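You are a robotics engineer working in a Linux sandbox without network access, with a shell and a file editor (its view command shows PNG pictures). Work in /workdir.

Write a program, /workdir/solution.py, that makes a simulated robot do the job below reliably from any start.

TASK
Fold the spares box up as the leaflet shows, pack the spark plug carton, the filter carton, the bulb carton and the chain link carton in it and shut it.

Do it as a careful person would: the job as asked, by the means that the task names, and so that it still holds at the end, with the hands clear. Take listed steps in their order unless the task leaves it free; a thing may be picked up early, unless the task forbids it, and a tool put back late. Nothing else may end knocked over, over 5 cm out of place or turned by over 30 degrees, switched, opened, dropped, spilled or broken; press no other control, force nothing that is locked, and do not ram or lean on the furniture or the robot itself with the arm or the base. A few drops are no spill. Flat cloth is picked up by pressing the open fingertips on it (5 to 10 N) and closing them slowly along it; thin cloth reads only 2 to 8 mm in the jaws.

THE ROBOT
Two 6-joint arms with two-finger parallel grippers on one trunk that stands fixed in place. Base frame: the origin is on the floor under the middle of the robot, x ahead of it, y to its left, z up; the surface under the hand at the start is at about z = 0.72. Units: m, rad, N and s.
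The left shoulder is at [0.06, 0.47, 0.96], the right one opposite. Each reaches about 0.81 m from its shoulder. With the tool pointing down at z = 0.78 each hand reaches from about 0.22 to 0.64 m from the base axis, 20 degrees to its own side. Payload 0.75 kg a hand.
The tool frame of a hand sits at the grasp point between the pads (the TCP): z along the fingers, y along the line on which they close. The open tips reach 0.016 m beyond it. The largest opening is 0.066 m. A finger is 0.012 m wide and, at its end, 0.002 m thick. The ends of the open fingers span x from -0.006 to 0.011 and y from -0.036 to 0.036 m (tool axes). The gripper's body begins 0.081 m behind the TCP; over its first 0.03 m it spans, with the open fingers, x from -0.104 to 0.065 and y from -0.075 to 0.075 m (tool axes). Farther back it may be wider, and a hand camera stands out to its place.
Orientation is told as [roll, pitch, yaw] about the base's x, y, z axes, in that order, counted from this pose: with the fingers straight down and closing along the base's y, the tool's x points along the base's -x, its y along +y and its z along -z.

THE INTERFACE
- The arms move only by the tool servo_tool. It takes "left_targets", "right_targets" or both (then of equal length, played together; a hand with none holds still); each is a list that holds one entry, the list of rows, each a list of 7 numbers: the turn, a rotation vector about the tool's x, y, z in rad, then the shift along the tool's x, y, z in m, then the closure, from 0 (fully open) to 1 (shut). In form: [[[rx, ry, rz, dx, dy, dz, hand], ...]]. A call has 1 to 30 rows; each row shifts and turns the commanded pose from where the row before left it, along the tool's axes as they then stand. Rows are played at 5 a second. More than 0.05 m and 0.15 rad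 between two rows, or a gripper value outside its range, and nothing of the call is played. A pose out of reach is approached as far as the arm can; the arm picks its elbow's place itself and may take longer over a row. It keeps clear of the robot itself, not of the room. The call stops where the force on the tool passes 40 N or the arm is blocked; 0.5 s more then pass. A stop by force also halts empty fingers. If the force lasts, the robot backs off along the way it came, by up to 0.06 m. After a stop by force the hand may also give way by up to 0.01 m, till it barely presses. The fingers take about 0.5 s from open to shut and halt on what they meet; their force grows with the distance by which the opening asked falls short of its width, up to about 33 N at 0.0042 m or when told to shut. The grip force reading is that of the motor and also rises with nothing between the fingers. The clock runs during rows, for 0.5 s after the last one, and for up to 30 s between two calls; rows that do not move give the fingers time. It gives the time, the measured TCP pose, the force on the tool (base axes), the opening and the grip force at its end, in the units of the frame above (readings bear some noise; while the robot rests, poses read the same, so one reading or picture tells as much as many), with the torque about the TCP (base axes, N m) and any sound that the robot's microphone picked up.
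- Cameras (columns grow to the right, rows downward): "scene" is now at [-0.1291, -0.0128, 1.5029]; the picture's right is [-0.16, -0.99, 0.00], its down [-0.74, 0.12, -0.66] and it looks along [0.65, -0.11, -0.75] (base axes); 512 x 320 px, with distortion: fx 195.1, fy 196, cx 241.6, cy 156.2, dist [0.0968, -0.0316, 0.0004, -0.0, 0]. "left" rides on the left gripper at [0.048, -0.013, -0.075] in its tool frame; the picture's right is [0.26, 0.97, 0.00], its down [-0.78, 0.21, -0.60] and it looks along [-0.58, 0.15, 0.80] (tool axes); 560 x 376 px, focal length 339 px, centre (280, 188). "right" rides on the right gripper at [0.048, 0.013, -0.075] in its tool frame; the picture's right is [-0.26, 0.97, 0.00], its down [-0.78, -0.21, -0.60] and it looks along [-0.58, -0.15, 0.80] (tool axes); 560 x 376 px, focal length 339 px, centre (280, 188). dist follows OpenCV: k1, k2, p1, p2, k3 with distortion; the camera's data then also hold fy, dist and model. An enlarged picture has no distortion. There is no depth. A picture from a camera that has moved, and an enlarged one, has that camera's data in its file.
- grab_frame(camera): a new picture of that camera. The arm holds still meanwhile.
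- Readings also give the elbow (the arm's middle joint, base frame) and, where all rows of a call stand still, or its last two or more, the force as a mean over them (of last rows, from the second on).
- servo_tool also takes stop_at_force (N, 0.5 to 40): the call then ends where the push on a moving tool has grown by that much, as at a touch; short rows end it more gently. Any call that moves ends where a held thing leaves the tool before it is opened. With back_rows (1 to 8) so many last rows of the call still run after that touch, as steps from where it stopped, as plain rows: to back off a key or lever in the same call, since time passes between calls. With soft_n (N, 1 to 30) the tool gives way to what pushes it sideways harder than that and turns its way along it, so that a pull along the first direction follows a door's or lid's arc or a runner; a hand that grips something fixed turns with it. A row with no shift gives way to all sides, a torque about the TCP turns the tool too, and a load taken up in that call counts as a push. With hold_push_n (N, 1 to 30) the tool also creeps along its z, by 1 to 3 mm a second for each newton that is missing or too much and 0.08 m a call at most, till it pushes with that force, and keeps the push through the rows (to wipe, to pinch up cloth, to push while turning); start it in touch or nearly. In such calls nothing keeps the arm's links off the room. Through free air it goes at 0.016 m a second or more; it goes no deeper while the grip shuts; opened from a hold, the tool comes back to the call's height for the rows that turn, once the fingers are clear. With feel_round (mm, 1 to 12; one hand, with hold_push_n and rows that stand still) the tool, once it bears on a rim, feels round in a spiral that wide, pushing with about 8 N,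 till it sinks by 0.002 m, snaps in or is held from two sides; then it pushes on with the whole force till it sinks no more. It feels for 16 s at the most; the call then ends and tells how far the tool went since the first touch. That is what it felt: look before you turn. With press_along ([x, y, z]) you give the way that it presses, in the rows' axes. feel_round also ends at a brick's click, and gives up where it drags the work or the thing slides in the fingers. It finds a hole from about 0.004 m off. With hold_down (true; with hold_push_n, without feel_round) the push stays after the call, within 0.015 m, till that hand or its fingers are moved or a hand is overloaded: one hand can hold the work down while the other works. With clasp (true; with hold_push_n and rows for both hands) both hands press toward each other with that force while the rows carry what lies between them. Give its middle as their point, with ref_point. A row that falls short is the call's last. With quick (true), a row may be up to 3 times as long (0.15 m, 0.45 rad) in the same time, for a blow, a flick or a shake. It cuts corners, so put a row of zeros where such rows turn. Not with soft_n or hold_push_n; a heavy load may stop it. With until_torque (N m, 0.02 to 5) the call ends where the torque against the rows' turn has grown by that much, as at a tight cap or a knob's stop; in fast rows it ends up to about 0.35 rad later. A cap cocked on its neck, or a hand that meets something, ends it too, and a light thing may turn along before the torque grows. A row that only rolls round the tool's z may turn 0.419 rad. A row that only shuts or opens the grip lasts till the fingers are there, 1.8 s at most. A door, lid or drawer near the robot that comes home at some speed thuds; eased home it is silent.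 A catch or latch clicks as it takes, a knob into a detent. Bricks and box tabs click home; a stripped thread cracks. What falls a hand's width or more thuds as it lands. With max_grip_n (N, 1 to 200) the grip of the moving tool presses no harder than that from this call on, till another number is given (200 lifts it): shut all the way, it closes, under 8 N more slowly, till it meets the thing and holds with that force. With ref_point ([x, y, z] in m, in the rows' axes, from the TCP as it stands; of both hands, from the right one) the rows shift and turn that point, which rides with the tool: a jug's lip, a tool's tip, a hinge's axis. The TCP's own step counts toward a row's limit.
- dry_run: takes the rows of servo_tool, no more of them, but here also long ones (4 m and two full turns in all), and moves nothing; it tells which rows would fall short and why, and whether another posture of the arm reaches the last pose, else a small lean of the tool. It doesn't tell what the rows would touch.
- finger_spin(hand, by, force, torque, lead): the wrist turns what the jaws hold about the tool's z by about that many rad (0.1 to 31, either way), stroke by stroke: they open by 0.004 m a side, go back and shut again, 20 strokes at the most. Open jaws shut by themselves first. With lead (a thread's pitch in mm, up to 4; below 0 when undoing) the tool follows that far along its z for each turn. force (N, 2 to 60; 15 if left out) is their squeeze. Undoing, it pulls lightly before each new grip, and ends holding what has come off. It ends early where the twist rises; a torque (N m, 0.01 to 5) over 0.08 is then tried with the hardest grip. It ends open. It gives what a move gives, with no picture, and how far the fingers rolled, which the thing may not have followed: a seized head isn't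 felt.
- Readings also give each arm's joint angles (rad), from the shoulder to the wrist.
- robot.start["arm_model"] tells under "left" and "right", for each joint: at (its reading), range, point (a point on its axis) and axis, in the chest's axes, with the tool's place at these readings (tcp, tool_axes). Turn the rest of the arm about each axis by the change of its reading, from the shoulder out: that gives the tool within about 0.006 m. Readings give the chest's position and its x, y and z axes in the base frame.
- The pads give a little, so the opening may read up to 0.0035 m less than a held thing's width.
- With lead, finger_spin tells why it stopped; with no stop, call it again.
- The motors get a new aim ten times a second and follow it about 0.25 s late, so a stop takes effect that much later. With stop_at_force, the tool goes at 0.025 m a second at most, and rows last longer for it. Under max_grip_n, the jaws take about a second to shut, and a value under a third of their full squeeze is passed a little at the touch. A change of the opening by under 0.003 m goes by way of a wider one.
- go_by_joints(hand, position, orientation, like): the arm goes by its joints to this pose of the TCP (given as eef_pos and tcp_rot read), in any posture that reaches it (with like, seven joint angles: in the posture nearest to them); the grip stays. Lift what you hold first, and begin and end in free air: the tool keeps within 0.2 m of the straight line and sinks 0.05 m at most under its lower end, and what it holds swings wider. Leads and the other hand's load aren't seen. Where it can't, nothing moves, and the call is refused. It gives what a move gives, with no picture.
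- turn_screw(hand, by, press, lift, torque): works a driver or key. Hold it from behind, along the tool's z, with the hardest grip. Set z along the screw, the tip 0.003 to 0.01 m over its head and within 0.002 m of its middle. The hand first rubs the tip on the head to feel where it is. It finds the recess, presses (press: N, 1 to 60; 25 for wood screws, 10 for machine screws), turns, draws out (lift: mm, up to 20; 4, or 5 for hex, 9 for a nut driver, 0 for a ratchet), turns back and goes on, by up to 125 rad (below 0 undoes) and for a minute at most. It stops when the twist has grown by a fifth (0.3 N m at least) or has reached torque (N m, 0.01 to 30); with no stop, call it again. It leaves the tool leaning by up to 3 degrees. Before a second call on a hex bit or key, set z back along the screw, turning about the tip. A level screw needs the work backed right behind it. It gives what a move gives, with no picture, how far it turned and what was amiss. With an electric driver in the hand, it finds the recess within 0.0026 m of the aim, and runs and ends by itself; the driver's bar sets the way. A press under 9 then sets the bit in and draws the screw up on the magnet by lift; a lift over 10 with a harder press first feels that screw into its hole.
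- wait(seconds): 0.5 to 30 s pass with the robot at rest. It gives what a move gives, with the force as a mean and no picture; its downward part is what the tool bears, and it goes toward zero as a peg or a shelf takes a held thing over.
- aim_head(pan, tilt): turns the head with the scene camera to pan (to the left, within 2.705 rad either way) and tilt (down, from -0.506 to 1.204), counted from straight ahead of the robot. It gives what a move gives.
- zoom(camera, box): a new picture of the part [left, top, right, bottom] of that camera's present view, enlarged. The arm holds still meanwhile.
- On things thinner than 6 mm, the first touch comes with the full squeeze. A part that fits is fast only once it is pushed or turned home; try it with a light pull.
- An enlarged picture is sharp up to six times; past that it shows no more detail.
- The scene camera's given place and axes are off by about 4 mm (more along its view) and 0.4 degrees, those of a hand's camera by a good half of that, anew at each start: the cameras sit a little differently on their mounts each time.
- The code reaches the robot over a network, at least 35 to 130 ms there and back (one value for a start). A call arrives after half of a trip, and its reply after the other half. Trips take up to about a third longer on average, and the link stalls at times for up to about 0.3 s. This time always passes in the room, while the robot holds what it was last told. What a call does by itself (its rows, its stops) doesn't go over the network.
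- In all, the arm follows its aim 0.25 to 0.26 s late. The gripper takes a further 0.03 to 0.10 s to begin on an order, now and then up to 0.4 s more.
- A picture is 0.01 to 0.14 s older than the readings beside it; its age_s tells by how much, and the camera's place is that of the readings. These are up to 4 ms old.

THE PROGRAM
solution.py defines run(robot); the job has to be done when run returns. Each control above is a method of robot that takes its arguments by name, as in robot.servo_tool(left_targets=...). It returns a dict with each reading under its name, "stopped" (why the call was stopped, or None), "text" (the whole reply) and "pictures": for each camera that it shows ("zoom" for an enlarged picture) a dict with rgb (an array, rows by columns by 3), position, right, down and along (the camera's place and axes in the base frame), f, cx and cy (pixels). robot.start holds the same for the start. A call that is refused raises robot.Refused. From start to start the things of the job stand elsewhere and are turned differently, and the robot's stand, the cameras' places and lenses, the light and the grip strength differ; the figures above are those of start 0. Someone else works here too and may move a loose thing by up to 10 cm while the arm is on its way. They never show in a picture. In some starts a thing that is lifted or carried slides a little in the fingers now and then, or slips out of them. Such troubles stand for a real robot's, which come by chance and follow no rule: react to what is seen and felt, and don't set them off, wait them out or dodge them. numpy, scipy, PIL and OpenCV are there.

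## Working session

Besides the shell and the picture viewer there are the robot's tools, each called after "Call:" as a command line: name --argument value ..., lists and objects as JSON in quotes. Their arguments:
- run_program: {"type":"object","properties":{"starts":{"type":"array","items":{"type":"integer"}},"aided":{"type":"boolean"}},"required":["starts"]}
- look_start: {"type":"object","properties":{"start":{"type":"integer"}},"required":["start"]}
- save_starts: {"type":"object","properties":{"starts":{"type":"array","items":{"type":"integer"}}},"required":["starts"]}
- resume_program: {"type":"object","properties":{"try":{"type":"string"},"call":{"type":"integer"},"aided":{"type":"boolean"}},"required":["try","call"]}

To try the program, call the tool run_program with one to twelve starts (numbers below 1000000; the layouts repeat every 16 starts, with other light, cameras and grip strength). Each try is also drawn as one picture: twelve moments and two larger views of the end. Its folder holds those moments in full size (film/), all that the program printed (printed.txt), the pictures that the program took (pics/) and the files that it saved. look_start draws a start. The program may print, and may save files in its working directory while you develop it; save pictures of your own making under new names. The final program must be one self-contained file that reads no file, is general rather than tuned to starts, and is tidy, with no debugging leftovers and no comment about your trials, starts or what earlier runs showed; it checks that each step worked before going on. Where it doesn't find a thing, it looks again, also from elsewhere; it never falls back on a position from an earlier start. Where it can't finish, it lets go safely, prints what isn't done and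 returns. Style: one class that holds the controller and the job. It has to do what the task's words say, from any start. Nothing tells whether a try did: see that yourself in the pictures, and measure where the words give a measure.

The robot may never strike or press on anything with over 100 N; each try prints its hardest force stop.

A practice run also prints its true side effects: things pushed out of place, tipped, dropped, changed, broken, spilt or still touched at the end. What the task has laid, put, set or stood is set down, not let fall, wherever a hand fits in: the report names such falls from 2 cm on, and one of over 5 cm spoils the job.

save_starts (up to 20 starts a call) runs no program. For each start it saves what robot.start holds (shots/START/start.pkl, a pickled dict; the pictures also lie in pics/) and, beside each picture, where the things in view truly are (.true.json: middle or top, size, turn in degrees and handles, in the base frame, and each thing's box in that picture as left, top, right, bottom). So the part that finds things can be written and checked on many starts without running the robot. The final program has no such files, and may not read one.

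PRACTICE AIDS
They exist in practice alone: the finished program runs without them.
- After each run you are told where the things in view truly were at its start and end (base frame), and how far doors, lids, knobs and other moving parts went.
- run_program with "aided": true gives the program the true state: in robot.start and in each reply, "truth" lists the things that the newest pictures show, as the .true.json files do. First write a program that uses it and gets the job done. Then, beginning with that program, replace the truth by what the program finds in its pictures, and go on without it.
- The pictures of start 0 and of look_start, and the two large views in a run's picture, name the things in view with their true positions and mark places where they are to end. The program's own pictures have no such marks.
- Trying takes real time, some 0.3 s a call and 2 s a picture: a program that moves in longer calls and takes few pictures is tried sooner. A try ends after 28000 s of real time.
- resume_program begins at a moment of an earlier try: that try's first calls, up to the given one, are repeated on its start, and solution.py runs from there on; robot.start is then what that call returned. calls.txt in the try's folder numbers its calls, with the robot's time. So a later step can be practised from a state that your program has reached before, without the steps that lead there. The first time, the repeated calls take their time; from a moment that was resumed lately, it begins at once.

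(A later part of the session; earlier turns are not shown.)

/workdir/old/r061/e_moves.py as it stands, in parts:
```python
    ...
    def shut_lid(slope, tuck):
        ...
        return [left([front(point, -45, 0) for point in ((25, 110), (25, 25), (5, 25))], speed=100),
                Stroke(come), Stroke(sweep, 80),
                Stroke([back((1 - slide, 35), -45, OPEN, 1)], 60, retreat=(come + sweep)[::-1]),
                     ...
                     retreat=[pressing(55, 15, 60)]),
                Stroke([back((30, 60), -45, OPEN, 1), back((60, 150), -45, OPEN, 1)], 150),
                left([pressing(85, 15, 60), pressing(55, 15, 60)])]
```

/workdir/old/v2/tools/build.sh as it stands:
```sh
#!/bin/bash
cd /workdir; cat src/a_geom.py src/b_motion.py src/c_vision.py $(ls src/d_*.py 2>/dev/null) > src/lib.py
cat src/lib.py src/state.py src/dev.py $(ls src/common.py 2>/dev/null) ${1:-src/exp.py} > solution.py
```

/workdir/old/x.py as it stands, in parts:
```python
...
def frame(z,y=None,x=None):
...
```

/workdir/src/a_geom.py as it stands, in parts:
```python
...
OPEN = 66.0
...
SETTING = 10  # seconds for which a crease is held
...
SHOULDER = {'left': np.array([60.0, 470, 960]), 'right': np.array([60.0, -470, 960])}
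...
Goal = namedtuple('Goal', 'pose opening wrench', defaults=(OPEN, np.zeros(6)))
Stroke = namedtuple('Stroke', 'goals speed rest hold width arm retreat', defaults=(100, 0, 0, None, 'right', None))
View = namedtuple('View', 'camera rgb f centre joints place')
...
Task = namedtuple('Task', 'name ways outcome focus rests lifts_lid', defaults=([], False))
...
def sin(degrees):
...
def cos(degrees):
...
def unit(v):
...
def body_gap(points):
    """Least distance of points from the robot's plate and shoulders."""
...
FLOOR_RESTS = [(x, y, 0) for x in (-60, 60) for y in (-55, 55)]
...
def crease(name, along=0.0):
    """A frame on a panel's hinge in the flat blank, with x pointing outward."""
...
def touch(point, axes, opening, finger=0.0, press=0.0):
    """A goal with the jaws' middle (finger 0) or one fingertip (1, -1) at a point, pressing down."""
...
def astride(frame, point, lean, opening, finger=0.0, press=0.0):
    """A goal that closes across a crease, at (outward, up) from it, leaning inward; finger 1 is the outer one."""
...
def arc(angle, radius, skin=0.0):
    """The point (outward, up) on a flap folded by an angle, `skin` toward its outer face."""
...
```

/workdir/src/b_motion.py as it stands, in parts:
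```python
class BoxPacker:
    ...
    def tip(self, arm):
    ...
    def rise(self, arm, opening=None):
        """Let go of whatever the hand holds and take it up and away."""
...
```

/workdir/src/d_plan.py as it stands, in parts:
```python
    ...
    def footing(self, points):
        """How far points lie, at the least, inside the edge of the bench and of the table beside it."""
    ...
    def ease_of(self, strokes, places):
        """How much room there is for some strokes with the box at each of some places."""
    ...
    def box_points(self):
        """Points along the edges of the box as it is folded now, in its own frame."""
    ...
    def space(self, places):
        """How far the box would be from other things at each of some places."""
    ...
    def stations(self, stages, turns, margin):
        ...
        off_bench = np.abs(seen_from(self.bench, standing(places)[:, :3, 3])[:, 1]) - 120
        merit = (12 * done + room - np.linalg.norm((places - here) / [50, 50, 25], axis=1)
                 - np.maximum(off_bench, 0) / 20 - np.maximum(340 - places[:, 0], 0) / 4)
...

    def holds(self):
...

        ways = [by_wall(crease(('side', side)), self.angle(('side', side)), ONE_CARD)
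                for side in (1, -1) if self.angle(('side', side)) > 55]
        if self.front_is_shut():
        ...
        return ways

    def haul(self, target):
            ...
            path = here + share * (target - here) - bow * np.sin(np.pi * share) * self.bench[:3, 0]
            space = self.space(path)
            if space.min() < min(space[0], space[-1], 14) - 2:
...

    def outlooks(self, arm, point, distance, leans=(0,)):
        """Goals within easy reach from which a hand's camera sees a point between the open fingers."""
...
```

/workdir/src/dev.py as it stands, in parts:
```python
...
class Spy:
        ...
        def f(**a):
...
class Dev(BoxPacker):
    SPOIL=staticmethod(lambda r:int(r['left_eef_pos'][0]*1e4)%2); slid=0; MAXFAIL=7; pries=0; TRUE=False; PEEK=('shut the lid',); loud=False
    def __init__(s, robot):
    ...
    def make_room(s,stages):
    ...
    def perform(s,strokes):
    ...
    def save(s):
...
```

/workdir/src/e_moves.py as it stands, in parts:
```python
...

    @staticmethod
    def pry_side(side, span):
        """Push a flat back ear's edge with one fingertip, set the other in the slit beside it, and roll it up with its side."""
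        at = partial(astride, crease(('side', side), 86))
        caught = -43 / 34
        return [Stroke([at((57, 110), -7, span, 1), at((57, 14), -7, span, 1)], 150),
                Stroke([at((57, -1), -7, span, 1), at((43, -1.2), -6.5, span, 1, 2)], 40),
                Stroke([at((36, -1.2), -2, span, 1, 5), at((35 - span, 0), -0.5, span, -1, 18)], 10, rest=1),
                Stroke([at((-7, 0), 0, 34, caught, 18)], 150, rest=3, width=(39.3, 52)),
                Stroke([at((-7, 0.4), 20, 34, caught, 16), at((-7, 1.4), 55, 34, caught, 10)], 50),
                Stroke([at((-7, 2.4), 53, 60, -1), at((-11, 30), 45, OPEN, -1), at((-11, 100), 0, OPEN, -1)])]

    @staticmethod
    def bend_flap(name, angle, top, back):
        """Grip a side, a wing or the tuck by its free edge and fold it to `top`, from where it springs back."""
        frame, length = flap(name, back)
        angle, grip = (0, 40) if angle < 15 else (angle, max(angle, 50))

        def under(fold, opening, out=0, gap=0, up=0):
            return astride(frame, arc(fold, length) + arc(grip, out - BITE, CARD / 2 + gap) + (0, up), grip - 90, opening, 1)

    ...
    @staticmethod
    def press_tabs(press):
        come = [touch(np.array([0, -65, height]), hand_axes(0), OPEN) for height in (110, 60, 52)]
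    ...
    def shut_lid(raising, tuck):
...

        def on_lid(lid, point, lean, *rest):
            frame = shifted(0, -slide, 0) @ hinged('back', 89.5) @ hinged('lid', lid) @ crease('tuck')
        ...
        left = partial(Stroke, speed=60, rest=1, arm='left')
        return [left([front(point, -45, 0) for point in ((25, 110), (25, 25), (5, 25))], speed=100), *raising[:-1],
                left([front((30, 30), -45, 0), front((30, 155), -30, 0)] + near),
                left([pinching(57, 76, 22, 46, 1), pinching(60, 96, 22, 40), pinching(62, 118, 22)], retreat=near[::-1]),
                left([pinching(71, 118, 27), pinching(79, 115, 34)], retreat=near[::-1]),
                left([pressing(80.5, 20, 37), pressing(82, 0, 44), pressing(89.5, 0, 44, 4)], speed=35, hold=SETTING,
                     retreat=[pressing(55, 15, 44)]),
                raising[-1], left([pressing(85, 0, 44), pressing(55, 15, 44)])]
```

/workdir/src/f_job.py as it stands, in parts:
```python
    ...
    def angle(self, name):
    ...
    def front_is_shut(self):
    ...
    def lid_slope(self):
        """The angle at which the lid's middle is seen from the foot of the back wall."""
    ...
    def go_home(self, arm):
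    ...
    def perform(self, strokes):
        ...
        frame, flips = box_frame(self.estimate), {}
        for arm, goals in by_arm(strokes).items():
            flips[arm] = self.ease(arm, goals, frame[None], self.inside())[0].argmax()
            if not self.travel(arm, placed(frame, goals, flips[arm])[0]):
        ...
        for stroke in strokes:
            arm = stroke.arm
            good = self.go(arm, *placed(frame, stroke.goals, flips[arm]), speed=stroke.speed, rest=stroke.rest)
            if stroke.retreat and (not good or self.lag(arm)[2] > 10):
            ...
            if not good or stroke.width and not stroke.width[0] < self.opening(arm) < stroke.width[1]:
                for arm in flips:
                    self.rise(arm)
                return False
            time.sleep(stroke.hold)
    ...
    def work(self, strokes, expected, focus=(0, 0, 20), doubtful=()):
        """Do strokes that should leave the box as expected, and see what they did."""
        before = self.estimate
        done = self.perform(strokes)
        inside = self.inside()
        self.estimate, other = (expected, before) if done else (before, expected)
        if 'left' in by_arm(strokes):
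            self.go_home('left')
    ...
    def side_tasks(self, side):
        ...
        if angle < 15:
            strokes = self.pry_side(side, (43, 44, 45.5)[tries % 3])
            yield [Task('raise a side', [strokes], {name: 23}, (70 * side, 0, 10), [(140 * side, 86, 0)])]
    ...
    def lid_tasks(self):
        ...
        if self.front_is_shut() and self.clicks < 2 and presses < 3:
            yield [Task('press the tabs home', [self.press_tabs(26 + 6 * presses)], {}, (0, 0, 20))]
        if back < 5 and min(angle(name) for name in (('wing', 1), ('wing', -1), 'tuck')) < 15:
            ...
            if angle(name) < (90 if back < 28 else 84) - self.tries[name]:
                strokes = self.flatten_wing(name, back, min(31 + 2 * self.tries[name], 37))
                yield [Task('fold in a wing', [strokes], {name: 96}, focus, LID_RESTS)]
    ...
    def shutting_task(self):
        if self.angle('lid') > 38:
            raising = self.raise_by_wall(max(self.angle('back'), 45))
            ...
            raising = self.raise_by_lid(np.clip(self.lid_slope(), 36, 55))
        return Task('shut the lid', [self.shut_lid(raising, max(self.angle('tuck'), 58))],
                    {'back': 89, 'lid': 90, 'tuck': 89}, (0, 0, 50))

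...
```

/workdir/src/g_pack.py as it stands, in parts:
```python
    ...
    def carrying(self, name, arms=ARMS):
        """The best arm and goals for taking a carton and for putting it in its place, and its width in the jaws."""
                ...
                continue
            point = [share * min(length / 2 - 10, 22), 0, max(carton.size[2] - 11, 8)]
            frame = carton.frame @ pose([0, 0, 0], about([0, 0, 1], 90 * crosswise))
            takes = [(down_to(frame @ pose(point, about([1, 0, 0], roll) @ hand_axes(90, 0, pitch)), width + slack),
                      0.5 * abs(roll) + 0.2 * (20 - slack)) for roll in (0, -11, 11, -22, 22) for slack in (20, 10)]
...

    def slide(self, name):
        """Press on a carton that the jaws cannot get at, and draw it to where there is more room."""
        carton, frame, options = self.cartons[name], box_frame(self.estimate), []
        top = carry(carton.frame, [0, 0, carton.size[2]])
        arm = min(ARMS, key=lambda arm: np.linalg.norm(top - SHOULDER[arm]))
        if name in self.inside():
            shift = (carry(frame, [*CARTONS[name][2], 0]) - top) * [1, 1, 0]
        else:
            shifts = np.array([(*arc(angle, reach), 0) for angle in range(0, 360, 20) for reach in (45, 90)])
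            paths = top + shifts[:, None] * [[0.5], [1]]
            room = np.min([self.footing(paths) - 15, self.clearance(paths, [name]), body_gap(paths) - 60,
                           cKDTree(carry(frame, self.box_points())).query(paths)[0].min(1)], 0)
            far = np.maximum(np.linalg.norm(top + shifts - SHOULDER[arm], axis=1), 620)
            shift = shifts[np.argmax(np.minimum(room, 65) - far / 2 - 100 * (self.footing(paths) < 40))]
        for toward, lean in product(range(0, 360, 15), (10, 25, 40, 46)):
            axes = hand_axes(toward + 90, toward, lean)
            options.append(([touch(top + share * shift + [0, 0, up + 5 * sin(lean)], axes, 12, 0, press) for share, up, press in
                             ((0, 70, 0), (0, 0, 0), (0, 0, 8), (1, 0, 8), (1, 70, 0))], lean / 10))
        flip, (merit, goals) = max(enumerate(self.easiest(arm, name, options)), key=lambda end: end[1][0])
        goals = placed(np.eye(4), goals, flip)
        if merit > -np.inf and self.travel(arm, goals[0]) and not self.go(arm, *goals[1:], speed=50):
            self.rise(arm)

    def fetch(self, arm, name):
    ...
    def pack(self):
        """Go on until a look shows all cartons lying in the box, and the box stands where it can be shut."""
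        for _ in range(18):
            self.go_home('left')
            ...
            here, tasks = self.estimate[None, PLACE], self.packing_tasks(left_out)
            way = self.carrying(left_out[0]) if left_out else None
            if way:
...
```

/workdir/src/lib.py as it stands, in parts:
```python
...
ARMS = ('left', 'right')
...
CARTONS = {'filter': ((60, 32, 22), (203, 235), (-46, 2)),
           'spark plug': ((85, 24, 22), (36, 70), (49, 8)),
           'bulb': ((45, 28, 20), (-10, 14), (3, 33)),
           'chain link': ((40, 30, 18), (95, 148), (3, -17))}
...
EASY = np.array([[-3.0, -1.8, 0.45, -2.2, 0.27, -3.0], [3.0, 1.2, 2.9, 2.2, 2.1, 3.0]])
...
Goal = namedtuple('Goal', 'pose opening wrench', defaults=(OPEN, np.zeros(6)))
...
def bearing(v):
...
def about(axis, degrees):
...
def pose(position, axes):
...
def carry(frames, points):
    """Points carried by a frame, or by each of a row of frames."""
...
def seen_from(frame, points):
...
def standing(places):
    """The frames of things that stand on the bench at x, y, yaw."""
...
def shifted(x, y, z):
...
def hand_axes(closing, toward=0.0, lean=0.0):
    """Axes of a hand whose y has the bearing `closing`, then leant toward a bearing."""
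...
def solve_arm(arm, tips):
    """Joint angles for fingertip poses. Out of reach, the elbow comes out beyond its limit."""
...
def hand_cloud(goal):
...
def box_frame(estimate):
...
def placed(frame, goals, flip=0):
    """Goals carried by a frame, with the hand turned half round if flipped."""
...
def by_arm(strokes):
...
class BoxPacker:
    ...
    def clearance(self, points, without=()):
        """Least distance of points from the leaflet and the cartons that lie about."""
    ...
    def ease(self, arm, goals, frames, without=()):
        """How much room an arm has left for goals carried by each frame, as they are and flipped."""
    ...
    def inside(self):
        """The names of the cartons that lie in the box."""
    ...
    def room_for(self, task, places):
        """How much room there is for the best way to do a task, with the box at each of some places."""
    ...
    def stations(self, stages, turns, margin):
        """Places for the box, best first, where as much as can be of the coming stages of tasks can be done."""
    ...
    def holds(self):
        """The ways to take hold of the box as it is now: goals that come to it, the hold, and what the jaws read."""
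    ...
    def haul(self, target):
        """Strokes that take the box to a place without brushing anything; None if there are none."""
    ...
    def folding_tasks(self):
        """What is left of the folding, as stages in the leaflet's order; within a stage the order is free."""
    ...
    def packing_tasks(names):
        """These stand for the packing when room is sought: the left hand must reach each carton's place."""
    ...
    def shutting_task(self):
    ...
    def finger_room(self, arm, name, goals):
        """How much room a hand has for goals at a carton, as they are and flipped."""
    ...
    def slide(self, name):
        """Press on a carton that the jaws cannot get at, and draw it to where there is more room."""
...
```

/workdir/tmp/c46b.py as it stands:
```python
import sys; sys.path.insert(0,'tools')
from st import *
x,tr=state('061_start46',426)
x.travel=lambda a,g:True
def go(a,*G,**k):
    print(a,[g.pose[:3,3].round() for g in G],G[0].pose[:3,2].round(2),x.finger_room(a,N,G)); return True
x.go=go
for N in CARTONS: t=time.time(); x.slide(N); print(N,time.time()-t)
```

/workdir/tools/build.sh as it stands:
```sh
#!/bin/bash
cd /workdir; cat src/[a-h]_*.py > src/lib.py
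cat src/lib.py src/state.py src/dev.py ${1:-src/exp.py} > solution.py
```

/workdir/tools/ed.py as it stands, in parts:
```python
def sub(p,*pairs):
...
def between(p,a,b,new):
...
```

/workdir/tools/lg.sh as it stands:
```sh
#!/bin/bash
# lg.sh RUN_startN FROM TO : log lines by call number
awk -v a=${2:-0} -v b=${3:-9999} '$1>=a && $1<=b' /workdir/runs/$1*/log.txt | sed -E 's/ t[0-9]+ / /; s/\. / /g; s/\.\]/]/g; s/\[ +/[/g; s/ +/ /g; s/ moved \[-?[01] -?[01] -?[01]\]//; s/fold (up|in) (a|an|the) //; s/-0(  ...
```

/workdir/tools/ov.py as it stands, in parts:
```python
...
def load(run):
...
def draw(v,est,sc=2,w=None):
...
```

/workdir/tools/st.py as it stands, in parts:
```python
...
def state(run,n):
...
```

```bash
cd /workdir && python3 tools/show.py 78,82,90 0 3 1 062_start54; cat > tmp/c54.py <<'E'
import sys; sys.path.insert(0,'tools')
from st import *
x,tr=state('062_start54',80); here=x.estimate[:3]; print(here,x.bench[:2,3],x.table_from)
S=x.folding_tasks(); print([ (t.name,x.room_for(t,here[None]).round()) for t in S[0]])
st=x.stations(S+[x.packing_tasks(CARTONS),[x.shutting_task()]],np.arange(-180,180,9.),7)
for k,t in enumerate(st):
    h=x.haul(t)
    if h: break
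print(k,t,st[:3]); B=box_frame(x.estimate)
for g in h[2].goals[::2]:
    F=B@g.pose@np.linalg.inv(h[1].goals[0].pose); print(F[:2,3].round(),round(bearing(F[:,0])), seen_from(x.bench,carry(F,[[0,0,0],[0,291,0],[122,230,0],[-122,230,0],[80,-175,0],[-80,-175,0],[130,120,0]]))[:,:2].round().astype(int).tolist())
E
python3 tmp/c54.py
```

```text
runs/062_start54
[ 510.2 -295.4  116.3] [362.7 -54. ] -190.0
[('fold up a side', array([-43.]))]
0 [ 524.  -302.   287.3] [[ 524.  -302.   287.3]
 [ 506.  -338.   134.3]
 [ 524.  -356.   134.3]]
[ 510. -295.] 116 [[-64, -276], [-340, -185], [-244, -88], [-320, -320], [127, -254], [78, -406], [-137, -115]]
[ 489. -318.] 128 [[-95, -277], [-384, -247], [-311, -132], [-336, -374], [88, -215], [71, -374], [-200, -135]]
[ 469. -339.] 141 [[-124, -278], [-413, -309], [-366, -182], [-339, -424], [41, -179], [59, -338], [-257, -162]]
[ 451. -358.] 153 [[-150, -279], [-426, -371], [-407, -236], [-329, -467], [-9, -147], [41, -299], [-305, -193]]
[ 436. -374.] 165 [[-172, -280], [-422, -428], [-432, -292], [-307, -502], [-62, -122], [20, -259], [-341, -229]]
[ 425. -386.] 177 [[-188, -281], [-401, -479], [-440, -348], [-273, -527], [-114, -103], [-5, -220], [-364, -267]]
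[ 419. -394.] -170 [[-198, -282], [-364, -521], [-430, -401], [-229, -540], [-164, -92], [-32, -184], [-373, -306]]
[ 417. -397.] -158 [[-201, -283], [-313, -551], [-402, -448], [-177, -542], [-208, -91], [-60, -152], [-367, -343]]
[ 421. -395.] -146 [[-197, -284], [-250, -570], [-359, -488], [-119, -532], [-244, -97], [-87, -126], [-347, -378]]
[ 429. -388.] -134 [[-187, -285], [-178, -576], [-301, -519], [-57, -511], [-272, -112], [-112, -107], [-313, -409]]
[ 442. -377.] -122 [[-169, -286], [-99, -568], [-232, -539], [4, -480], [-289, -135], [-134, -97], [-267, -434]]
[ 459. -362.] -109 [[-147, -287], [-18, -548], [-155, -547], [64, -439], [-296, -165], [-152, -95], [-211, -452]]
[ 479. -344.] -97 [[-120, -288], [61, -516], [-73, -544], [118, -392], [-291, -201], [-166, -101], [-147, -463]]
[ 501. -323.] -85 [[-90, -289], [135, -474], [10, -529], [165, -341], [-276, -240], [-175, -116], [-80, -466]]
[ 524. -302.] -73 [[-59, -290], [200, -423], [90, -504], [202, -286], [-251, -281], [-178, -139], [-11, -460]]
```

View /workdir/tmp/m.png

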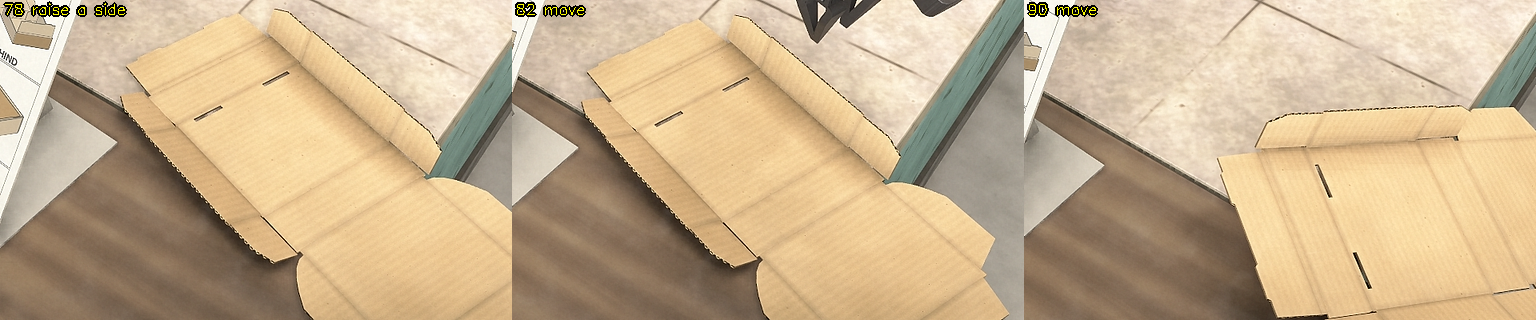

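```bash
cd /workdir && cat > tmp/c55.py <<'E'
import sys; sys.path.insert(0,'tools')
from st import *
x,tr=state('062_start55',405); N='filter'; c=x.cartons[N]; print(c.frame[:3,3],bearing(c.frame[:,0]),c.size,seen_from(x.leaflet,c.frame[:3,3]),x.leaflet[:2,3],bearing(x.leaflet[:,0]),tr.get('box leaflet'),tr['filter carton']['centre'])
for cw in (0,):
    for pitch in (-45,-32,-15,0,15):
        row=[]
        for roll in (-33,-22,-11,0,11,22,33):
            T=c.frame@pose([0,0,0],about([0,0,1],90*cw))@pose([0,0,11],about([1,0,0],roll)@hand_axes(90,0,pitch)); w=c.size[1-cw]
            G=[Goal(shifted(0,0,72)@T,w+10),Goal(T,w+10)]; r=x.finger_room('left',N,G); f=r.argmax(); G=placed(np.eye(4),G,f)
            q=solve_arm('left',np.array([g.pose for g in G])); j=100*np.minimum(q-EASY[0],EASY[1]-q).min(0)
            row.append('%4.0f(j%3.0f l%3.0f)'%(r.max(),j.min(),x.clearance(np.vstack([hand_cloud(g) for g in G]),CARTONS)))
        print(cw,'%3d'%pitch,*row)
x.travel=lambda a,g:True
def go(a,*G,**k):
    print(a,[g.pose[:3,3].round() for g in G],G[0].pose[:3,2].round(2),x.finger_room(a,N,G)); return True
x.go=go; x.slide(N)
E
python3 tmp/c55.py; tools/lg.sh 062_start55 360 460 | grep -v SLIDE | head -14; python3 tools/calls.py 062_start55 407 410; python3 tools/show.py 405,412,543 0 3 1 062_start55
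```

```text
[605.6  57.9 720. ] 41.194453125 [60. 32. 22.] [-27.3 112.4   0. ] [703.4  -3.9] 44.060511363636365 {'name': 'box leaflet', 'centre': [0.712, 0.017, 0.853], 'size': [0.42, 0.193, 0.265], 'yaw': -135.0, 'tilt': 0, 'foot_top_z': [0.72, 0.985]} [0.598, 0.066, 0.731]
0 -45  -15(j-15 l  2)  -31(j-31 l -1)  -30(j-30 l-16)  -29(j-29 l-31)  -29(j-29 l-44)  -29(j-29 l-57)  -31(j-31 l-72)
0 -32    0(j  1 l  3)  -19(j-19 l  0)  -25(j-25 l -9)  -25(j-25 l-26)  -25(j-25 l-42)  -25(j-25 l-58)  -27(j-27 l-73)
0 -15    1(j  9 l  4)   -8(j -8 l  1)  -25(j-25 l -2)  -25(j-25 l-22)  -25(j-25 l-41)  -25(j-25 l-60)  -25(j-25 l-74)
0   0    2(j  7 l  5)  -25(j-25 l  1)  -25(j-25 l -1)  -25(j-25 l-22)  -25(j-25 l-42)  -25(j-25 l-61)  -25(j-25 l-75)
0  15   -4(j -4 l  4)  -25(j-25 l  1)  -25(j-25 l -7)  -25(j-25 l-27)  -25(j-25 l-45)  -25(j-25 l-62)  -25(j-25 l-75)
left [array([606.,  58., 746.]), array([606.,  58., 746.]), array([537., 116., 746.]), array([537., 116., 816.])] [ 0.4 -0.6 -0.7] [11.3 11. ]
361 bulb [26.3] [366 -70 186] moved [-2 -1 1] | q739 [2 1 -1] 
364 bulb err [1.7 1.1 -0.2] 1 [45 28 20] in box [2.8 32.4 2.8]
374 filter [] [366 -70 186] moved [-2 -1 1] | q746 [2 1 -1] 
377 filter err [2.5 -4.1 0 ] -3 [60 32 22] in box [-227.5 -123.9 0 ]
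380 filter err [3.8 -1.9 0 ] 0 [60 32 22] in box [-229 -126 0]
391 filter [0.0] [366 -70 186] moved [-2 -1 1] | q755 [2 1 -1] 
394 filter err [4.9 -2.3 0 ] -4 [60 32 22] in box [-248.4 -105.9 0 ]
404 filter [] [366 -70 186] moved [-2 -1 1] | q740 [2 1 -1] 
407 filter err [6.2 -1.9 0 ] -5 [60 32 22] in box [-246.8 -107.3 0 ]
417 filter [] [366 -70 186] moved [-2 -1 1] | q764 [2 1 -1] 
420 filter err [6.4 -2.5 0 ] -5 [60 32 22] in box [-244.2 -109.1 0 ]
422 filter err [3.3 -2.3 0 ] -2 [60 32 22] in box [-241.1 -109.5 0 ]
432 filter [] [366 -70 186] moved [-2 -1 1] | q753 [2 1 -1] 
435 filter err [1.9 -4 0 ] -3 [60 32 22] in box [-234.1 -113.4 0 ]
408 t1264.9 l tip [-211.5 -172.2  164.4] err [ 1.6 -0.   2.1] F [ 6.1 -4.7  0.1] M [-0.9 -0.3 -1. ] w 12.1/12 g 0 
409 t1267.0 l tip [-247.1 -107.9   97.8] err [-0.3 -0.6  2.2] F [ 7.2 -4.9  2.5] M [-0.5  0.  -1. ] w 12.1/12 g 0 
410 t1272.6 l tip [-181.9 -171.5   92.7] err [ 1.3 -0.5 -2.9] F [-5.2  3.5 -4.6] M [ 0.5 -0.3 -0.7] w 12.1/12 g 0 
runs/062_start55
```

View /workdir/tmp/m.png

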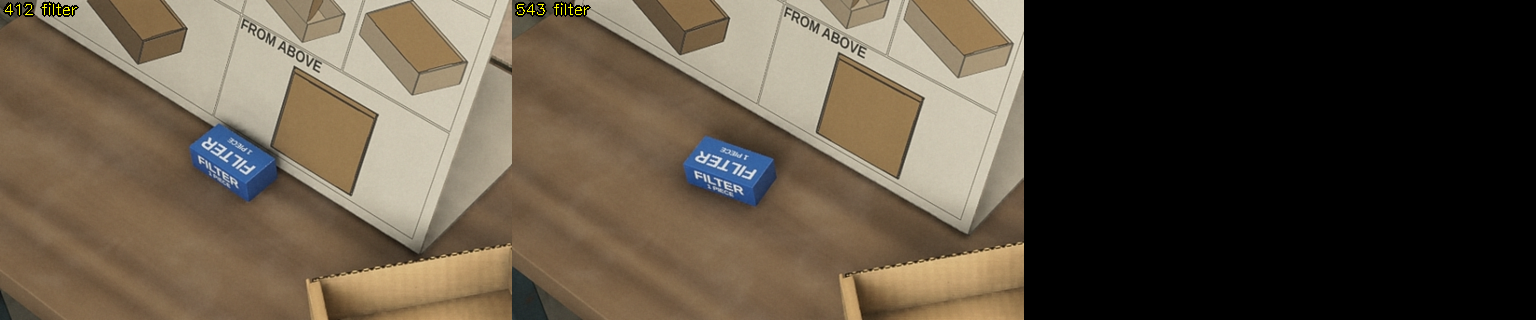

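```bash
cd /workdir && sed -n '/SPOILED/,$p' runs/062_start53/log.txt | grep -E "shut the lid|STOP|move" | head -14 | sed -E 's/ t[0-9]+ +/ /; s/ +/ /g; s/(rim|inn)[0-9]+ //g; s/\.[0-9]?//g' | cut -c1-130; tools/lg.sh 062_start53 195 222; cat > tmp/c48.py <<'E'
import sys; sys.path.insert(0,'tools')
from st import *
for r in ('48','59'):
  x,tr=state('062_start'+r,999); here=x.estimate[None,:3]; print(x.estimate[:17])
  t=x.shutting_task(); print([(a,x.ease(a,g,standing(here),x.inside())) for a,g in by_arm(t.ways[0]).items()])
  print([[x.ease(a,come+[hold],standing(here),x.inside())[0] for a in ARMS] for come,hold,w in x.holds()])
E
python3 tmp/c48.py; grep -h "fold in a wing" runs/062*/log.txt | grep -o "w[+-][0-9]* |" | tr -d 'w+|-' | sort -n | tr '\n' ' '; grep -c "FAILED raise a side" runs/062*/log.txt | cut -d: -f2 | tr '\n' ' '; tools/lg.sh 062_start52 40 340 | cut -c1-60 | grep -v -E "SOUND|ear" | head -40
```

```text
399 shut the lid [65, 54, 32, 39, 54] [394 -54 183] moved [-2 14 1] bac51 lid46 tuc63 | q677 [ 2 -0 0] inn-7 be--6
432 shut the lid [0, 54, 31, 35, 43] [391 -24 184] moved [-5 30 1] lid41 | q662 [ 1 -1 -0] inn-7
445 move [2] [393 -58 185] moved [-5 10 1] bac28 lid50 be+83 | q689 [ 1 -2 -1] inn-7 bac11 lid-13 tuc8 w+-6 w-8
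468 FAILED shut the lid [64]
473 shut the lid [64] [400 -64 184] moved [ 6 -4 -0] w+100 | q695 [1 0 0] inn-7 bac10 lid-12 tuc9 w+-7 w-6
496 FAILED shut the lid [64]
501 shut the lid [64] [405 -70 184] moved [ 4 -6 -0] bac32 | q715 [ 1 -1 0] inn-6 bac7 lid-9 tuc8
534 shut the lid [0, 54, 32, 36, 43] [405 -42 182] moved [-1 29 -2] bac36 | q718 [ 1 -0 1] inn-6
197 raise a wing [7.2, 2.1] [559 -340 104] moved [1 -3 0] inn100 w-71 | q632 [0 -1 0] inn-8
203 STOP row 4 (right hand): the force on the tool passed 
205 FAILED wing []
210 wing [] [559 -340 102] moved [0 1 -2] inn91 w-103 | q581 [-2 0 0] 
220 raise a wing [7.5, 2.5] [557 -337 102] moved [0 3 0] w+71 | q593 [-1 0 0] 
[343.6  -4.3 182.9  90.   80.  100.   44.   47.   56.   89.   89.   86.   95.   89.   89.   81.   95. ]
[('left', array([[-13.3, -54.2]])), ('right', array([[3.5, 3.5]]))]
[[array([-10.4, -10.1]), array([-10.4, -10.1])], [array([-25.4,  -5.7]), array([ -7. , -25.4])], [array([42.5, 37.4]), array([-25.4, -25.4])]]
[354.5  21.2 188.9  90.   80.  100.   43.   50.   67.   89.   89.   85.   97.   89.   89.   84.   92. ]
[('left', array([[-18.3, -60.3]])), ('right', array([[7.1, 7.1]]))]
[[array([-0.2,  0.7]), array([-0.2,  0.7])], [array([10.9, 13.2]), array([-25.4, -25.4])], [array([47.4, 39.7]), array([-25.4, -25.4])]]
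94  95  95  95  95  95  95  95  95  95  95  95  95  95  95  95  95  95  95  95  96  103  0 0 0 5 0 0 0 0 0 0 0 0 48 FAILED raise a side [34.7]
51 raise a side [34.7] [357 -93 105] moved [-3 18 0] | q719 
59 FAILED raise a side [34.2]
62 raise a side [34.2] [354 -73 105] moved [-3 21 0] | q709 
70 FAILED raise a side [34.9]
73 raise a side [34.9] [350 -54 105] moved [-4 19 0] | q682 
81 FAILED raise a side [35.1]
84 raise a side [35.1] [379 -52 94] moved [29 2 -12] | q702 
92 FAILED raise a side [33.8]
96 raise a side [33.8] [383 -30 93] moved [4 22 -1] | q626 [
105 move [65.9] [423 -256 77] moved [7 46 -17] | q728 [1 1 0
118 raise a side [41.4] [416 -268 76] moved [-8 -13 -1] s+23
127 move [65.7] [398 -324 68] moved [18 14 -8] | q678 [2 1 0
136 move [65.9] [375 -351 63] moved [13 5 -5] | q714 [2 1 1]
145 side [2.9, 1.9] [375 -346 63] moved [-2 4 -1] s+82 | q66
154 move [1.9] [399 -231 125] | q683 [1 0 0] 
165 raise a side [41.4] [392 -223 126] moved [-8 8 1] s-21 |
174 side [4.2, 3.2] [390 -226 126] moved [-4 -2 0] s-80 | q7
221 move [1.9] [378 -339 -31] moved [-2 -1 0] | q798 [3 1 1]
231 raise the front wall [1.9] [375 -333 -33] moved [-6 5 -3
245 fold the inner wall over [1.9, 9.5] [379 -328 -33] moved
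254 press the tabs home [] [378 -328 -33] moved [-4 -1 0] ri
264 crease the back wall [8.4] [379 -327 -33] bac13 | q792 [
274 move [1.9] [542 -179 120] moved [0 -3 0] | q550 [1 2 0] 
283 raise a wing [2.1, 1.9] [544 -179 119] moved [1 -2 -1] w
293 wing [] [547 -181 119] moved [2 -4 -1] w-95 | q710 [0 2 
302 raise a wing [4.6, 3.6] [548 -181 119] moved [1 -2 0] w+
312 wing [] [547 -180 120] w+95 | q682 [0 1 0] 
321 move [1.9] [346 -68 182] moved [2 0 -1] | q789 [0 0 0] 
330 tuck [5.3, 1.9] [352 -64 181] moved [6 4 -1] tuc67 | q93
340 raise the back wall [8.4] [351 -67 181] moved [-1 -2 0] 
340 folded, clicks 2
```

```bash
cd /workdir && python3 tools/pry.py 062 2>&1 | cut -c1-170 | head -34
```

```text
(no output)
```

```bash
cd /workdir && cat tools/pry.py; python3 tools/calls.py 062_start52 44 46;  python3 tools/calls.py 062_start52 55 57; python3 tools/calls.py 062_start52 109 112
```

```text
import sys; sys.path.insert(0,'tools')
from ov import *
np.set_printoptions(precision=1,suppress=True,linewidth=200)
for pat in sys.argv[1:]:
  for R_ in sorted(glob.glob('runs/'+pat+'*')):
    L=pickle.load(open(R_+'/log.pkl','rb')); C=L['calls']
    for i,c in enumerate(C[:-1]):
        g=Goal(*c['goal']['right'])
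        if c['tag']=='raise a side' and g.opening==60 and g.wrench[2]<-10 and C[i+1]['goal']['right'][1]<40:
            ks=[k for k in L['marks'] if k<c['n']]; est=pickle.loads(L['marks'][max(ks)])[0]['estimate'] if ks else [v for v in L['views'] if v['n']<c['n']][-1]['est']
            B=box_frame(est); out=[]
            for d in (c,C[i+1]):
                class R: start=d['r']
                b=BoxPacker(R); b.estimate=est; T=b.tip('right'); w=b.opening('right'); p=seen_from(B,np.array([T[:3,3]+s*w/2*T[:3,1] for s in (1,-1)])); s=np.sign(p[0,0]); p[:,0]=p[:,0]*s-86.6; p=p[np.argsort(p[:,0])]
                F=B[:3,:3].T@d['r']['right_ft_force']*[s,1,1]
                out.append('in(%.1f %.1f) out(%.1f %.1f) F%s tr%s w%.1f'%(*p[0,[0,2]],*p[1,[0,2]],F.round().astype(int),d['trend']['right'][1:3].round().astype(int),w))
            print(R_[5:8],R_[14:],c['n'],'r%.0f'%np.linalg.norm(T[:2,3]-SHOULDER['right'][:2]),' -> '.join(out),'OK' if w>39.3 else 'MISS')
44 t104.6 r tip [ 307.9 -252.1    3.1] err [  2.8 -14.5   0.5] F [ -5.4 -13.4  13.4] M [-3.5 -1.2 -0.9] w 44.1/43 g 4 
45 t106.8 r tip [ 306.3 -237.3    3.2] err [ 3.4 -7.6  2. ] F [-1.7 -7.3 18.9] M [ 4.8  1.6 -0.2] w 42.4/43 g 0 
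46 t108.2 r tip [ 305.7 -234.2    3.6] err [ 2.4 -3.5  2.2] F [-0.4 -3.8 15. ] M [2.3 0.5 0.1] w 34.7/34 g 0 
55 t126.5 r tip [-119.7   86.4    2.2] err [-11.9   0.4  -0.5] F [-12.2   9.6  14.5] M [-0.3  4.4 -1.5] w 45.1/44 g 4 
56 t128.8 r tip [-104.3   83.6    2.5] err [-4.7 -2.4  1.3] F [-7.1  4.4 19.7] M [-0.1 -4.4  0.1] w 43.5/44 g 0 
57 t130.2 r tip [-101.2   83.8    2.5] err [-0.1 -2.2  1.1] F [-2.7  4.  17.6] M [ 0.2 -3.4  0.5] w 34.2/34 g 0 
109 t241.4 r tip [123.5  84.8  18.6] err [ 1.3 -1.2  0.5] F [ 1.7 -1.2  1. ] M [0.7 0.1 0.5] w 42.6/43 g 0 
110 t242.9 r tip [112.7  86.4   2.9] err [4.5 0.4 0.2] F [ 8.  -3.4 -0.9] M [-0.  -1.3 -0.9] w 42.8/43 g 0 
111 t245.1 r tip [105.5  86.9   0.2] err [ 5.4  0.9 -1. ] F [ 7.5 -2.4  3.4] M [ 0.5 -0.9 -0.7] w 43.0/43 g 1 
112 t246.5 r tip [104.6  87.2  -0.3] err [ 3.5  1.2 -1.7] F [ 8.5 -2.9  2.7] M [ 0.8  1.3 -0.6] w 41.4/34 g 33 
```

```bash
cd /workdir && cat > tools/sh.sh <<'E'
#!/bin/bash
# sh.sh RUN starts... : one line per shut attempt (box y, back, lid, tuck at each peek)
r=$1; shift
for s in $@; do echo -n "$s: "; grep -E "peek|shut the lid|press the lid|SPOIL" runs/${r}_start$s/log.txt | sed -E 's/^[0-9]+ t[0-9]+ +//; s/peek \[ *[-0-9.]+ +([-0-9]+)[^]]*\]/\1/; s/(rim|inn|be[+-]|w[+-]|s[+-]|fe[+-])-?[0-9]+ ?//g; s/shut the lid \[[^]]*\].*moved \[[^]]*\]/=>/; s/\| q.*/@/; s/bac/b/g; s/lid([0-9])/l\1/g; s/tuc/t/g; s/ +/ /g; s/ $//' | tr '\n' '|' | tr '@' '\n'; echo; done
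E
chmod +x tools/sh.sh; tools/sh.sh 062 50 51 52 61; grep -h "fold up the tuck" runs/062_start{50,51,52,61}/log.txt | grep -o "tuc[0-9]* |"
```

```text
50: 0 l4|0 l4|-1 b88 l12|-3 b90 l52|-10 b90 l49 t68|-5 b89 l63 t109|-5 b90 l78 t109|-8 b88 l91 t89|-9 l92 t88|-9 l92 t88|=> b88 l92 t88 
|
51: 1|1|-0 b90 l7|-2 b90 l53|-9 b90 l48|-7 b88 l62 t109|-6 b88 l78 t112|-10 b88 l90 t90|-10 l91 t89|-10 l91 t88|=> b87 l91 t88 
|
52: 1|1|1 b90 l10|1 b90 l56|-8 b90 l50|-7 b89 l62 t115|-6 b89 l79 t118|-15 b90 l90 t90|-15 l90 t90|-15 l91 t88|=> b87 l91 t88 
|
61: 0|0|-0 b90 l8|-2 b90 l54 t66|-9 b90 l50 t66|-7 b89 l62 t115|-6 b90 l77 t111|-12 b89 l90 t90|-12 l91 t89|-13 l91 t88|=> b87 l91 t88 
|
tuc66 |
tuc67 |
tuc67 |
tuc66 |
```

```bash
cd /workdir && cat > tmp/e.py <<'E'
import sys; sys.path.insert(0,'tools')
from ed import *
sub('src/a_geom.py',("'goals speed rest hold width arm retreat', defaults=(100, 0, 0, None, 'right', None)","'goals speed rest hold width arm retreat hauls', defaults=(100, 0, 0, None, 'right', None, False)"))
sub('src/e_moves.py',
("def pry_side(side, span):","def pry_side(side, span, height):"),
("Stroke([at((57, -1), -7, span, 1), at((43, -1.2), -6.5, span, 1, 2)], 40)","Stroke([at((57, height), -7, span, 1), at((43, height - 0.2), -6.5, span, 1, 2)], 40)"),
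("at((36, -1.2), -2, span, 1, 5)","at((36, height / 2 - 0.7), -2, span, 1, 5)"))
between('src/e_moves.py',"    def press_tabs(press)","    @staticmethod\n    def raise_by_lid",'''    def press_down(y, press, hold=0):
        """Press with both fingertips on the top of the box."""
        come = [touch(np.array([0, y, height]), hand_axes(0), OPEN) for height in (120, 60, 52)]
        return [Stroke(come, 80), Stroke([touch(np.array([0, y, 50]), hand_axes(0), OPEN, 0, press)], rest=2, hold=hold),
                Stroke(come[::-1])]

''')
between('src/e_moves.py',"    @staticmethod\n    def raise_by_lid","        def on_lid",'''    @staticmethod
    def raise_by_lid(slope):
        """Goals that bring a fingertip under the straight lid and sweep it up."""
        return [astride(crease('back'), arc(angle, radius), -55, OPEN, -1) for angle, radius in
                ((slope - 4, 260), (slope - 7, 165), (slope, 165), (60, 160), (80, 150), (86, 125), (95, 92))]

    @staticmethod
    def raise_by_wall():
        """Goals that push the back wall itself up: a lid that is creased would bend and hook its wings on the ears."""
        at = partial(astride, crease('back'), lean=-50, opening=0)
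        return [at((170, 110)), at((130, 25)), *[at(arc(angle, 37, 3)) for angle in (35, 65, 90)],
                at((4, 48), opening=18, finger=-1), at((-4, 58), opening=28, finger=-1)]

    @staticmethod
    def shut_lid(raising, tuck):
        """The right hand raises the lid against the left and straddles its crease; the left pinches the tuck in and presses."""
        front, back = partial(astride, crease('front')), partial(astride, crease('back'))
        slide = 8  # raising the lid pushes the box so far forward

''')
sub('src/e_moves.py',("speed=100), *raising[:-1],\n","""speed=100),
                Stroke(raising[:2]), Stroke(raising[2:], 70),
                Stroke([back((-5, 35), -45, OPEN, 1)], 60, retreat=raising[::-1]),
"""),("raising[-1], left(","Stroke([back((30, 60), -45, OPEN, 1), back((60, 150), -45, OPEN, 1)], 150),\n                left("))
between('src/f_job.py',"        if self.angle('lid') > 38:","        return Task('shut the lid'","""        if self.angle('back') + self.angle('lid') > 155:
            ways = [self.press_down(-45, 4, SETTING)]
        else:
            raising = self.raise_by_wall() if self.angle('lid') > 25 else self.raise_by_lid(np.clip(self.lid_slope(), 36, 55))
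            ways = [self.shut_lid(raising, max(self.angle('tuck'), 58))]
""")
sub('src/f_job.py',("""[self.shut_lid(raising, max(self.angle('tuck'), 58))],
                    {'back': 89""","ways, {'back': 89"),
("self.press_tabs(26 + 6 * presses)","self.press_down(-65, 26 + 6 * presses)"),
("self.pry_side(side, (43, 44, 45.5)[tries % 3])","self.pry_side(side, (43, 43.5, 45)[tries % 3], (-1, 1, 0, 2, -2)[tries % 5])"),
("min(31 + 2 * self.tries[name], 37)","min(29 + 2 * self.tries[name], 37)"),
("""        for arm, goals in by_arm(strokes).items():
            flips""","""        if 'right' not in by_arm(strokes):
            self.go_home('right')
        for arm, goals in by_arm(strokes).items():
            flips"""),
("            arm = stroke.arm\n","            arm, start = stroke.arm, self.tip(stroke.arm)\n"),
("""                for arm in flips:
                    self.rise(arm)
""","""                if stroke.hauls:
                    there = self.tip(arm) @ np.linalg.inv(start) @ frame
                    self.estimate = np.r_[there[:2, 3], bearing(there[:, 0]), self.estimate[3:]]
                for arm in flips:
                    self.rise(arm)
"""),
("""        before = self.estimate
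        done = self.perform(strokes)
        inside = self.inside()
        self.estimate, other = (expected, before) if done else (before, expected)
""","""        before, inside = self.estimate, self.inside()
        self.estimate, other = (expected, before) if self.perform(strokes) else (self.estimate, expected)
"""))
sub('src/d_plan.py',
("for side in (1, -1) if self.angle(('side', side)) > 55]","for side in (1, -1) if self.angle(('side', side)) > 55 and self.lid_slope() < 55]"),
("[50, 50, 25]","[50, 50, 25 if self.front_is_shut() else 18]"))
between('src/d_plan.py',"            space = self.space(path)","    def outlooks",'''            space, footing = self.space(path), self.footing(carry(standing(path), FLOOR_RESTS))
            if space.min() < min(space[0], space[-1], 14) - 2 or footing.min() < min(footing[0], 0) - 20:
                continue
            shifts, ways = np.linalg.inv(frame) @ standing(path), []
            for come, hold, width in self.holds():
                lift = min(5 + 15 * self.tries['haul'], 40) if width else 1
                lifted = [placed(shifted(0, 0, lift) @ shift, [hold])[0] for shift in shifts]
                ways.append([Stroke(come, 130), Stroke([hold], 50, rest=3, width=width), Stroke(lifted, 80, width=width, hauls=True),
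                             Stroke(placed(shifts[-1], [hold, hold, come[-1]] + come[::-1]), 130)])
            for arm in ARMS[::-1]:
                ways = [[stroke._replace(arm=arm) for stroke in way] for way in ways]
                rooms = [self.ease_of(way, here[None])[0] for way in ways]
                if max(rooms) > 1:
                    return ways[np.argmax(np.minimum(rooms, 25))]

''')
sub('src/f_job.py',("""                if stroke.hauls:
""","""                if stroke.hauls:
                    self.tries['haul'] += 1
"""))
between('src/g_pack.py',"    def slide(self","        flip, (merit",'''    def slide(self, name):
        """Draw a carton that the jaws cannot get at to where there is more room, by its far edge or else by its top."""
        carton, frame, options = self.cartons[name], box_frame(self.estimate), []
        top = carry(carton.frame, [0, 0, carton.size[2]])
        arm = min(ARMS, key=lambda arm: np.linalg.norm(top - SHOULDER[arm]))
        if name in self.inside():
            shift, spots = (carry(frame, [*CARTONS[name][2], 0]) - top) * [1, 1, 0], [top]
        else:
            ways = np.array([(*arc(angle, reach), 0) for angle in range(0, 360, 90) for reach in (45, 90)])
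            paths = top + (ways @ carton.frame[:3, :3].T)[:, None] * [[0.5], [1]]
            room = np.min([self.footing(paths) - 15, self.clearance(paths, [name]), body_gap(paths) - 60,
                           cKDTree(carry(frame, self.box_points())).query(paths)[0].min(1)], 0)
            far = np.maximum(np.linalg.norm(paths[:, 1] - SHOULDER[arm], axis=1), 620)
            best = np.argmax(np.minimum(room, 65) - far / 2 - 100 * (room < 25))
            shift = paths[best, 1] - top
            spots = [top + carton.frame[:3, :3] @ (unit(ways[best]) * (carton.size / 2 + 7)) - [0, 0, 4], top]
        for (cost, spot), aside, lean in product(enumerate(spots), range(-180, 180, 15), (10, 25, 40, 46)):
            axes = hand_axes(bearing(shift) + aside + 90, bearing(shift) + aside, lean)
            goals = [touch(spot + share * shift + [0, 0, up + 5 * sin(lean)], axes, 16, 0, press) for share, up, press in
                     ((0, 70, 0), (0, -1, 0), (0, -1, 10), (1, -1, 12), (1, 70, 0))]
            if spot is top or lean * cos(aside) > 20:
                options.append((goals, 15 * cost + lean / 10 + abs(aside) / 45))
''')
sub('src/g_pack.py',
("frame @ pose(point, about([1, 0, 0], roll)","frame @ pose(point - [0, 0, abs(roll) / 6], about([1, 0, 0], roll)"),
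("point = [share * min(length / 2 - 10, 22), 0, max(carton.size[2] - 11, 8)]","point = np.array([share * min(length / 2 - 10, 22), 0, max(carton.size[2] - 11, 8)])"),
("range(18)","range(30)"),
("way = self.carrying(left_out[0]) if left_out else None","way = left_out and self.tries[left_out[0]] % 4 < 3 and self.carrying(left_out[0])"))
sub('src/dev.py',("int(r['left_eef_pos'][0]*1e4)%2","int(r['left_eef_pos'][0]*1e4)%4"))
E
python3 tmp/e.py && tools/build.sh && python3 tmp/c46b.py | tail -2; python3 tmp/c55.py | tail -1;  python3 tmp/c54.py | sed -n 3p; cat > tmp/c48.py <<'E'
import sys; sys.path.insert(0,'tools')
from st import *
for r,n in (('48',999),('59',999),('57',400),('63',381),('62',404),('62',446)):
  x,tr=state('062_start'+r,n); here=x.estimate[None,:3]; t=x.shutting_task(); print(r,x.estimate[[0,1,2,6,7]],x.room_for(t,here),end=' ')
  x.work=lambda s,e:print(s[0].arm,e[:3]); x.make_room([[t]])
E
python3 tmp/c48.py; sh tools/all.sh
```

```text
left [array([688., 225., 737.]), array([688., 225., 737.]), array([603., 255., 737.]), array([603., 255., 808.])] [ 0.5 -0.6 -0.7] [13.1 12.9]
chain link 0.19705820083618164
left [array([590.,  75., 741.]), array([590.,  75., 741.]), array([531., 143., 741.]), array([531., 143., 812.])] [ 0.3 -0.7 -0.7] [18.6 18.6]
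0 [ 506.  -338.   134.3] [[ 506.  -338.   134.3]
48 [343.6  -4.3 182.9  44.   47. ] [-16.9] left [380.  -68.  182.9]
59 [354.5  21.2 188.9  43.   50. ] [-21.6] left [416.  -50.  188.9]
57 [330.2 -82.  181.6  52.   45. ] [18.2] right [362.  -86.  181.6]
63 [372.5 -38.8 185.4  85.   81. ] [23.3] right [380.  -50.  185.4]
62 [337.8 -45.5 183.4  50.   47. ] [6.4] right [380.  -68.  183.4]
62 [376.2 -63.  184.6  39.   46. ] [17.6] left [434.  -50.  184.6]
(344 -266 158) (434 -230 131) (380 -338 -31) (542 -176 122) (344 -86 176)	layout 0 t 994 cpu 58
(398 -302 108) (434 -284 225) (542 -284 108) (380 -212 189) (362 -68 180)	layout 1 t 935 cpu 48
(416 -302 114) (416 -248 24) (542 -302 114) (362 -68 186)	layout 2 t 966 cpu 56
(362 -230 115) (398 -284 106) (416 -248 223) (524 -284 106) (308 -86 187)	layout 3 t 986 cpu 51
(434 -194 132) (380 -338 -30) (542 -194 114) (362 -50 186)	layout 4 t 948 cpu 47
(434 -302 113) (380 -410 -31) (542 -266 122) (344 -86 221) (398 -68 185)	layout 5 t 1035 cpu 53
(578 -374 127) (416 -302 127) (452 -320 226) (506 -248 100) (326 -104 217) (308 -104 181)	layout 6 t 994 cpu 47
(344 -284 166) (416 -302 112) (416 -248 22) (542 -302 112) (344 -68 184)	layout 7 t 971 cpu 52
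(416 -302 111) (344 -284 3) (560 -338 102) (344 -68 183)	layout 8 t 996 cpu 60
(434 -230 130) (362 -320 -14) (542 -212 121) (326 -104 184)	layout 9 t 959 cpu 52
(362 -194 153) (416 -230 117) (344 -266 -9) (524 -230 108) (344 -68 180)	layout 10 t 978 cpu 46
(434 -194 130) (380 -338 -32) (542 -176 121) (344 -68 184)	layout 11 t 1004 cpu 54
(362 -302 122) (398 -356 104) (398 -320 23) (560 -356 104) (344 -122 185)	layout 12 t 924 cpu 44
(416 -230 115) (344 -302 -20) (542 -212 115) (326 -104 187)	layout 13 t 971 cpu 43
(344 -266 157) (434 -230 130) (380 -356 -32) (542 -212 121) (344 -68 184)	layout 14 t 1025 cpu 57
(362 -212 144) (434 -212 126) (380 -338 -36) (542 -194 117) (344 -68 180)	layout 15 t 988 cpu 56
```

```bash
cd /workdir && sed -i 's/spots = \[top + carton.frame/spots = [top - carton.frame/' src/g_pack.py && tools/build.sh && python3 tmp/c46b.py | tail -2; python3 tmp/c55.py | tail -1; cat > tmp/v6.py <<'E'
import sys; sys.path.insert(0,'tools')
from st import *
out=[]
for r,pl in (('062_start54',[578,-374,127]),('061_start44',[560,-356,104])):
    L=load(r); e=[e for e in L['views'] if e['view'].camera=='scene' and e['n']<45]; e=min(e,key=lambda e:e['view'].f); est=e['est'].copy(); est[:3]=pl; out.append(cv2.resize(draw(e['view'],est),(800,500)))
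Image.fromarray(np.hstack(out)).save('tmp/m.png')
E
python3 tmp/v6.py
```

```text
left [array([714., 217., 741.]), array([714., 217., 741.]), array([629., 246., 741.]), array([629., 246., 812.])] [ 0.5 -0.6 -0.7] [3.3 2.8]
chain link 0.17498469352722168
left [array([606.,  58., 745.]), array([606.,  58., 745.]), array([546., 126., 745.]), array([546., 126., 816.])] [ 0.3 -0.7 -0.7] [12.2 11.9]
```

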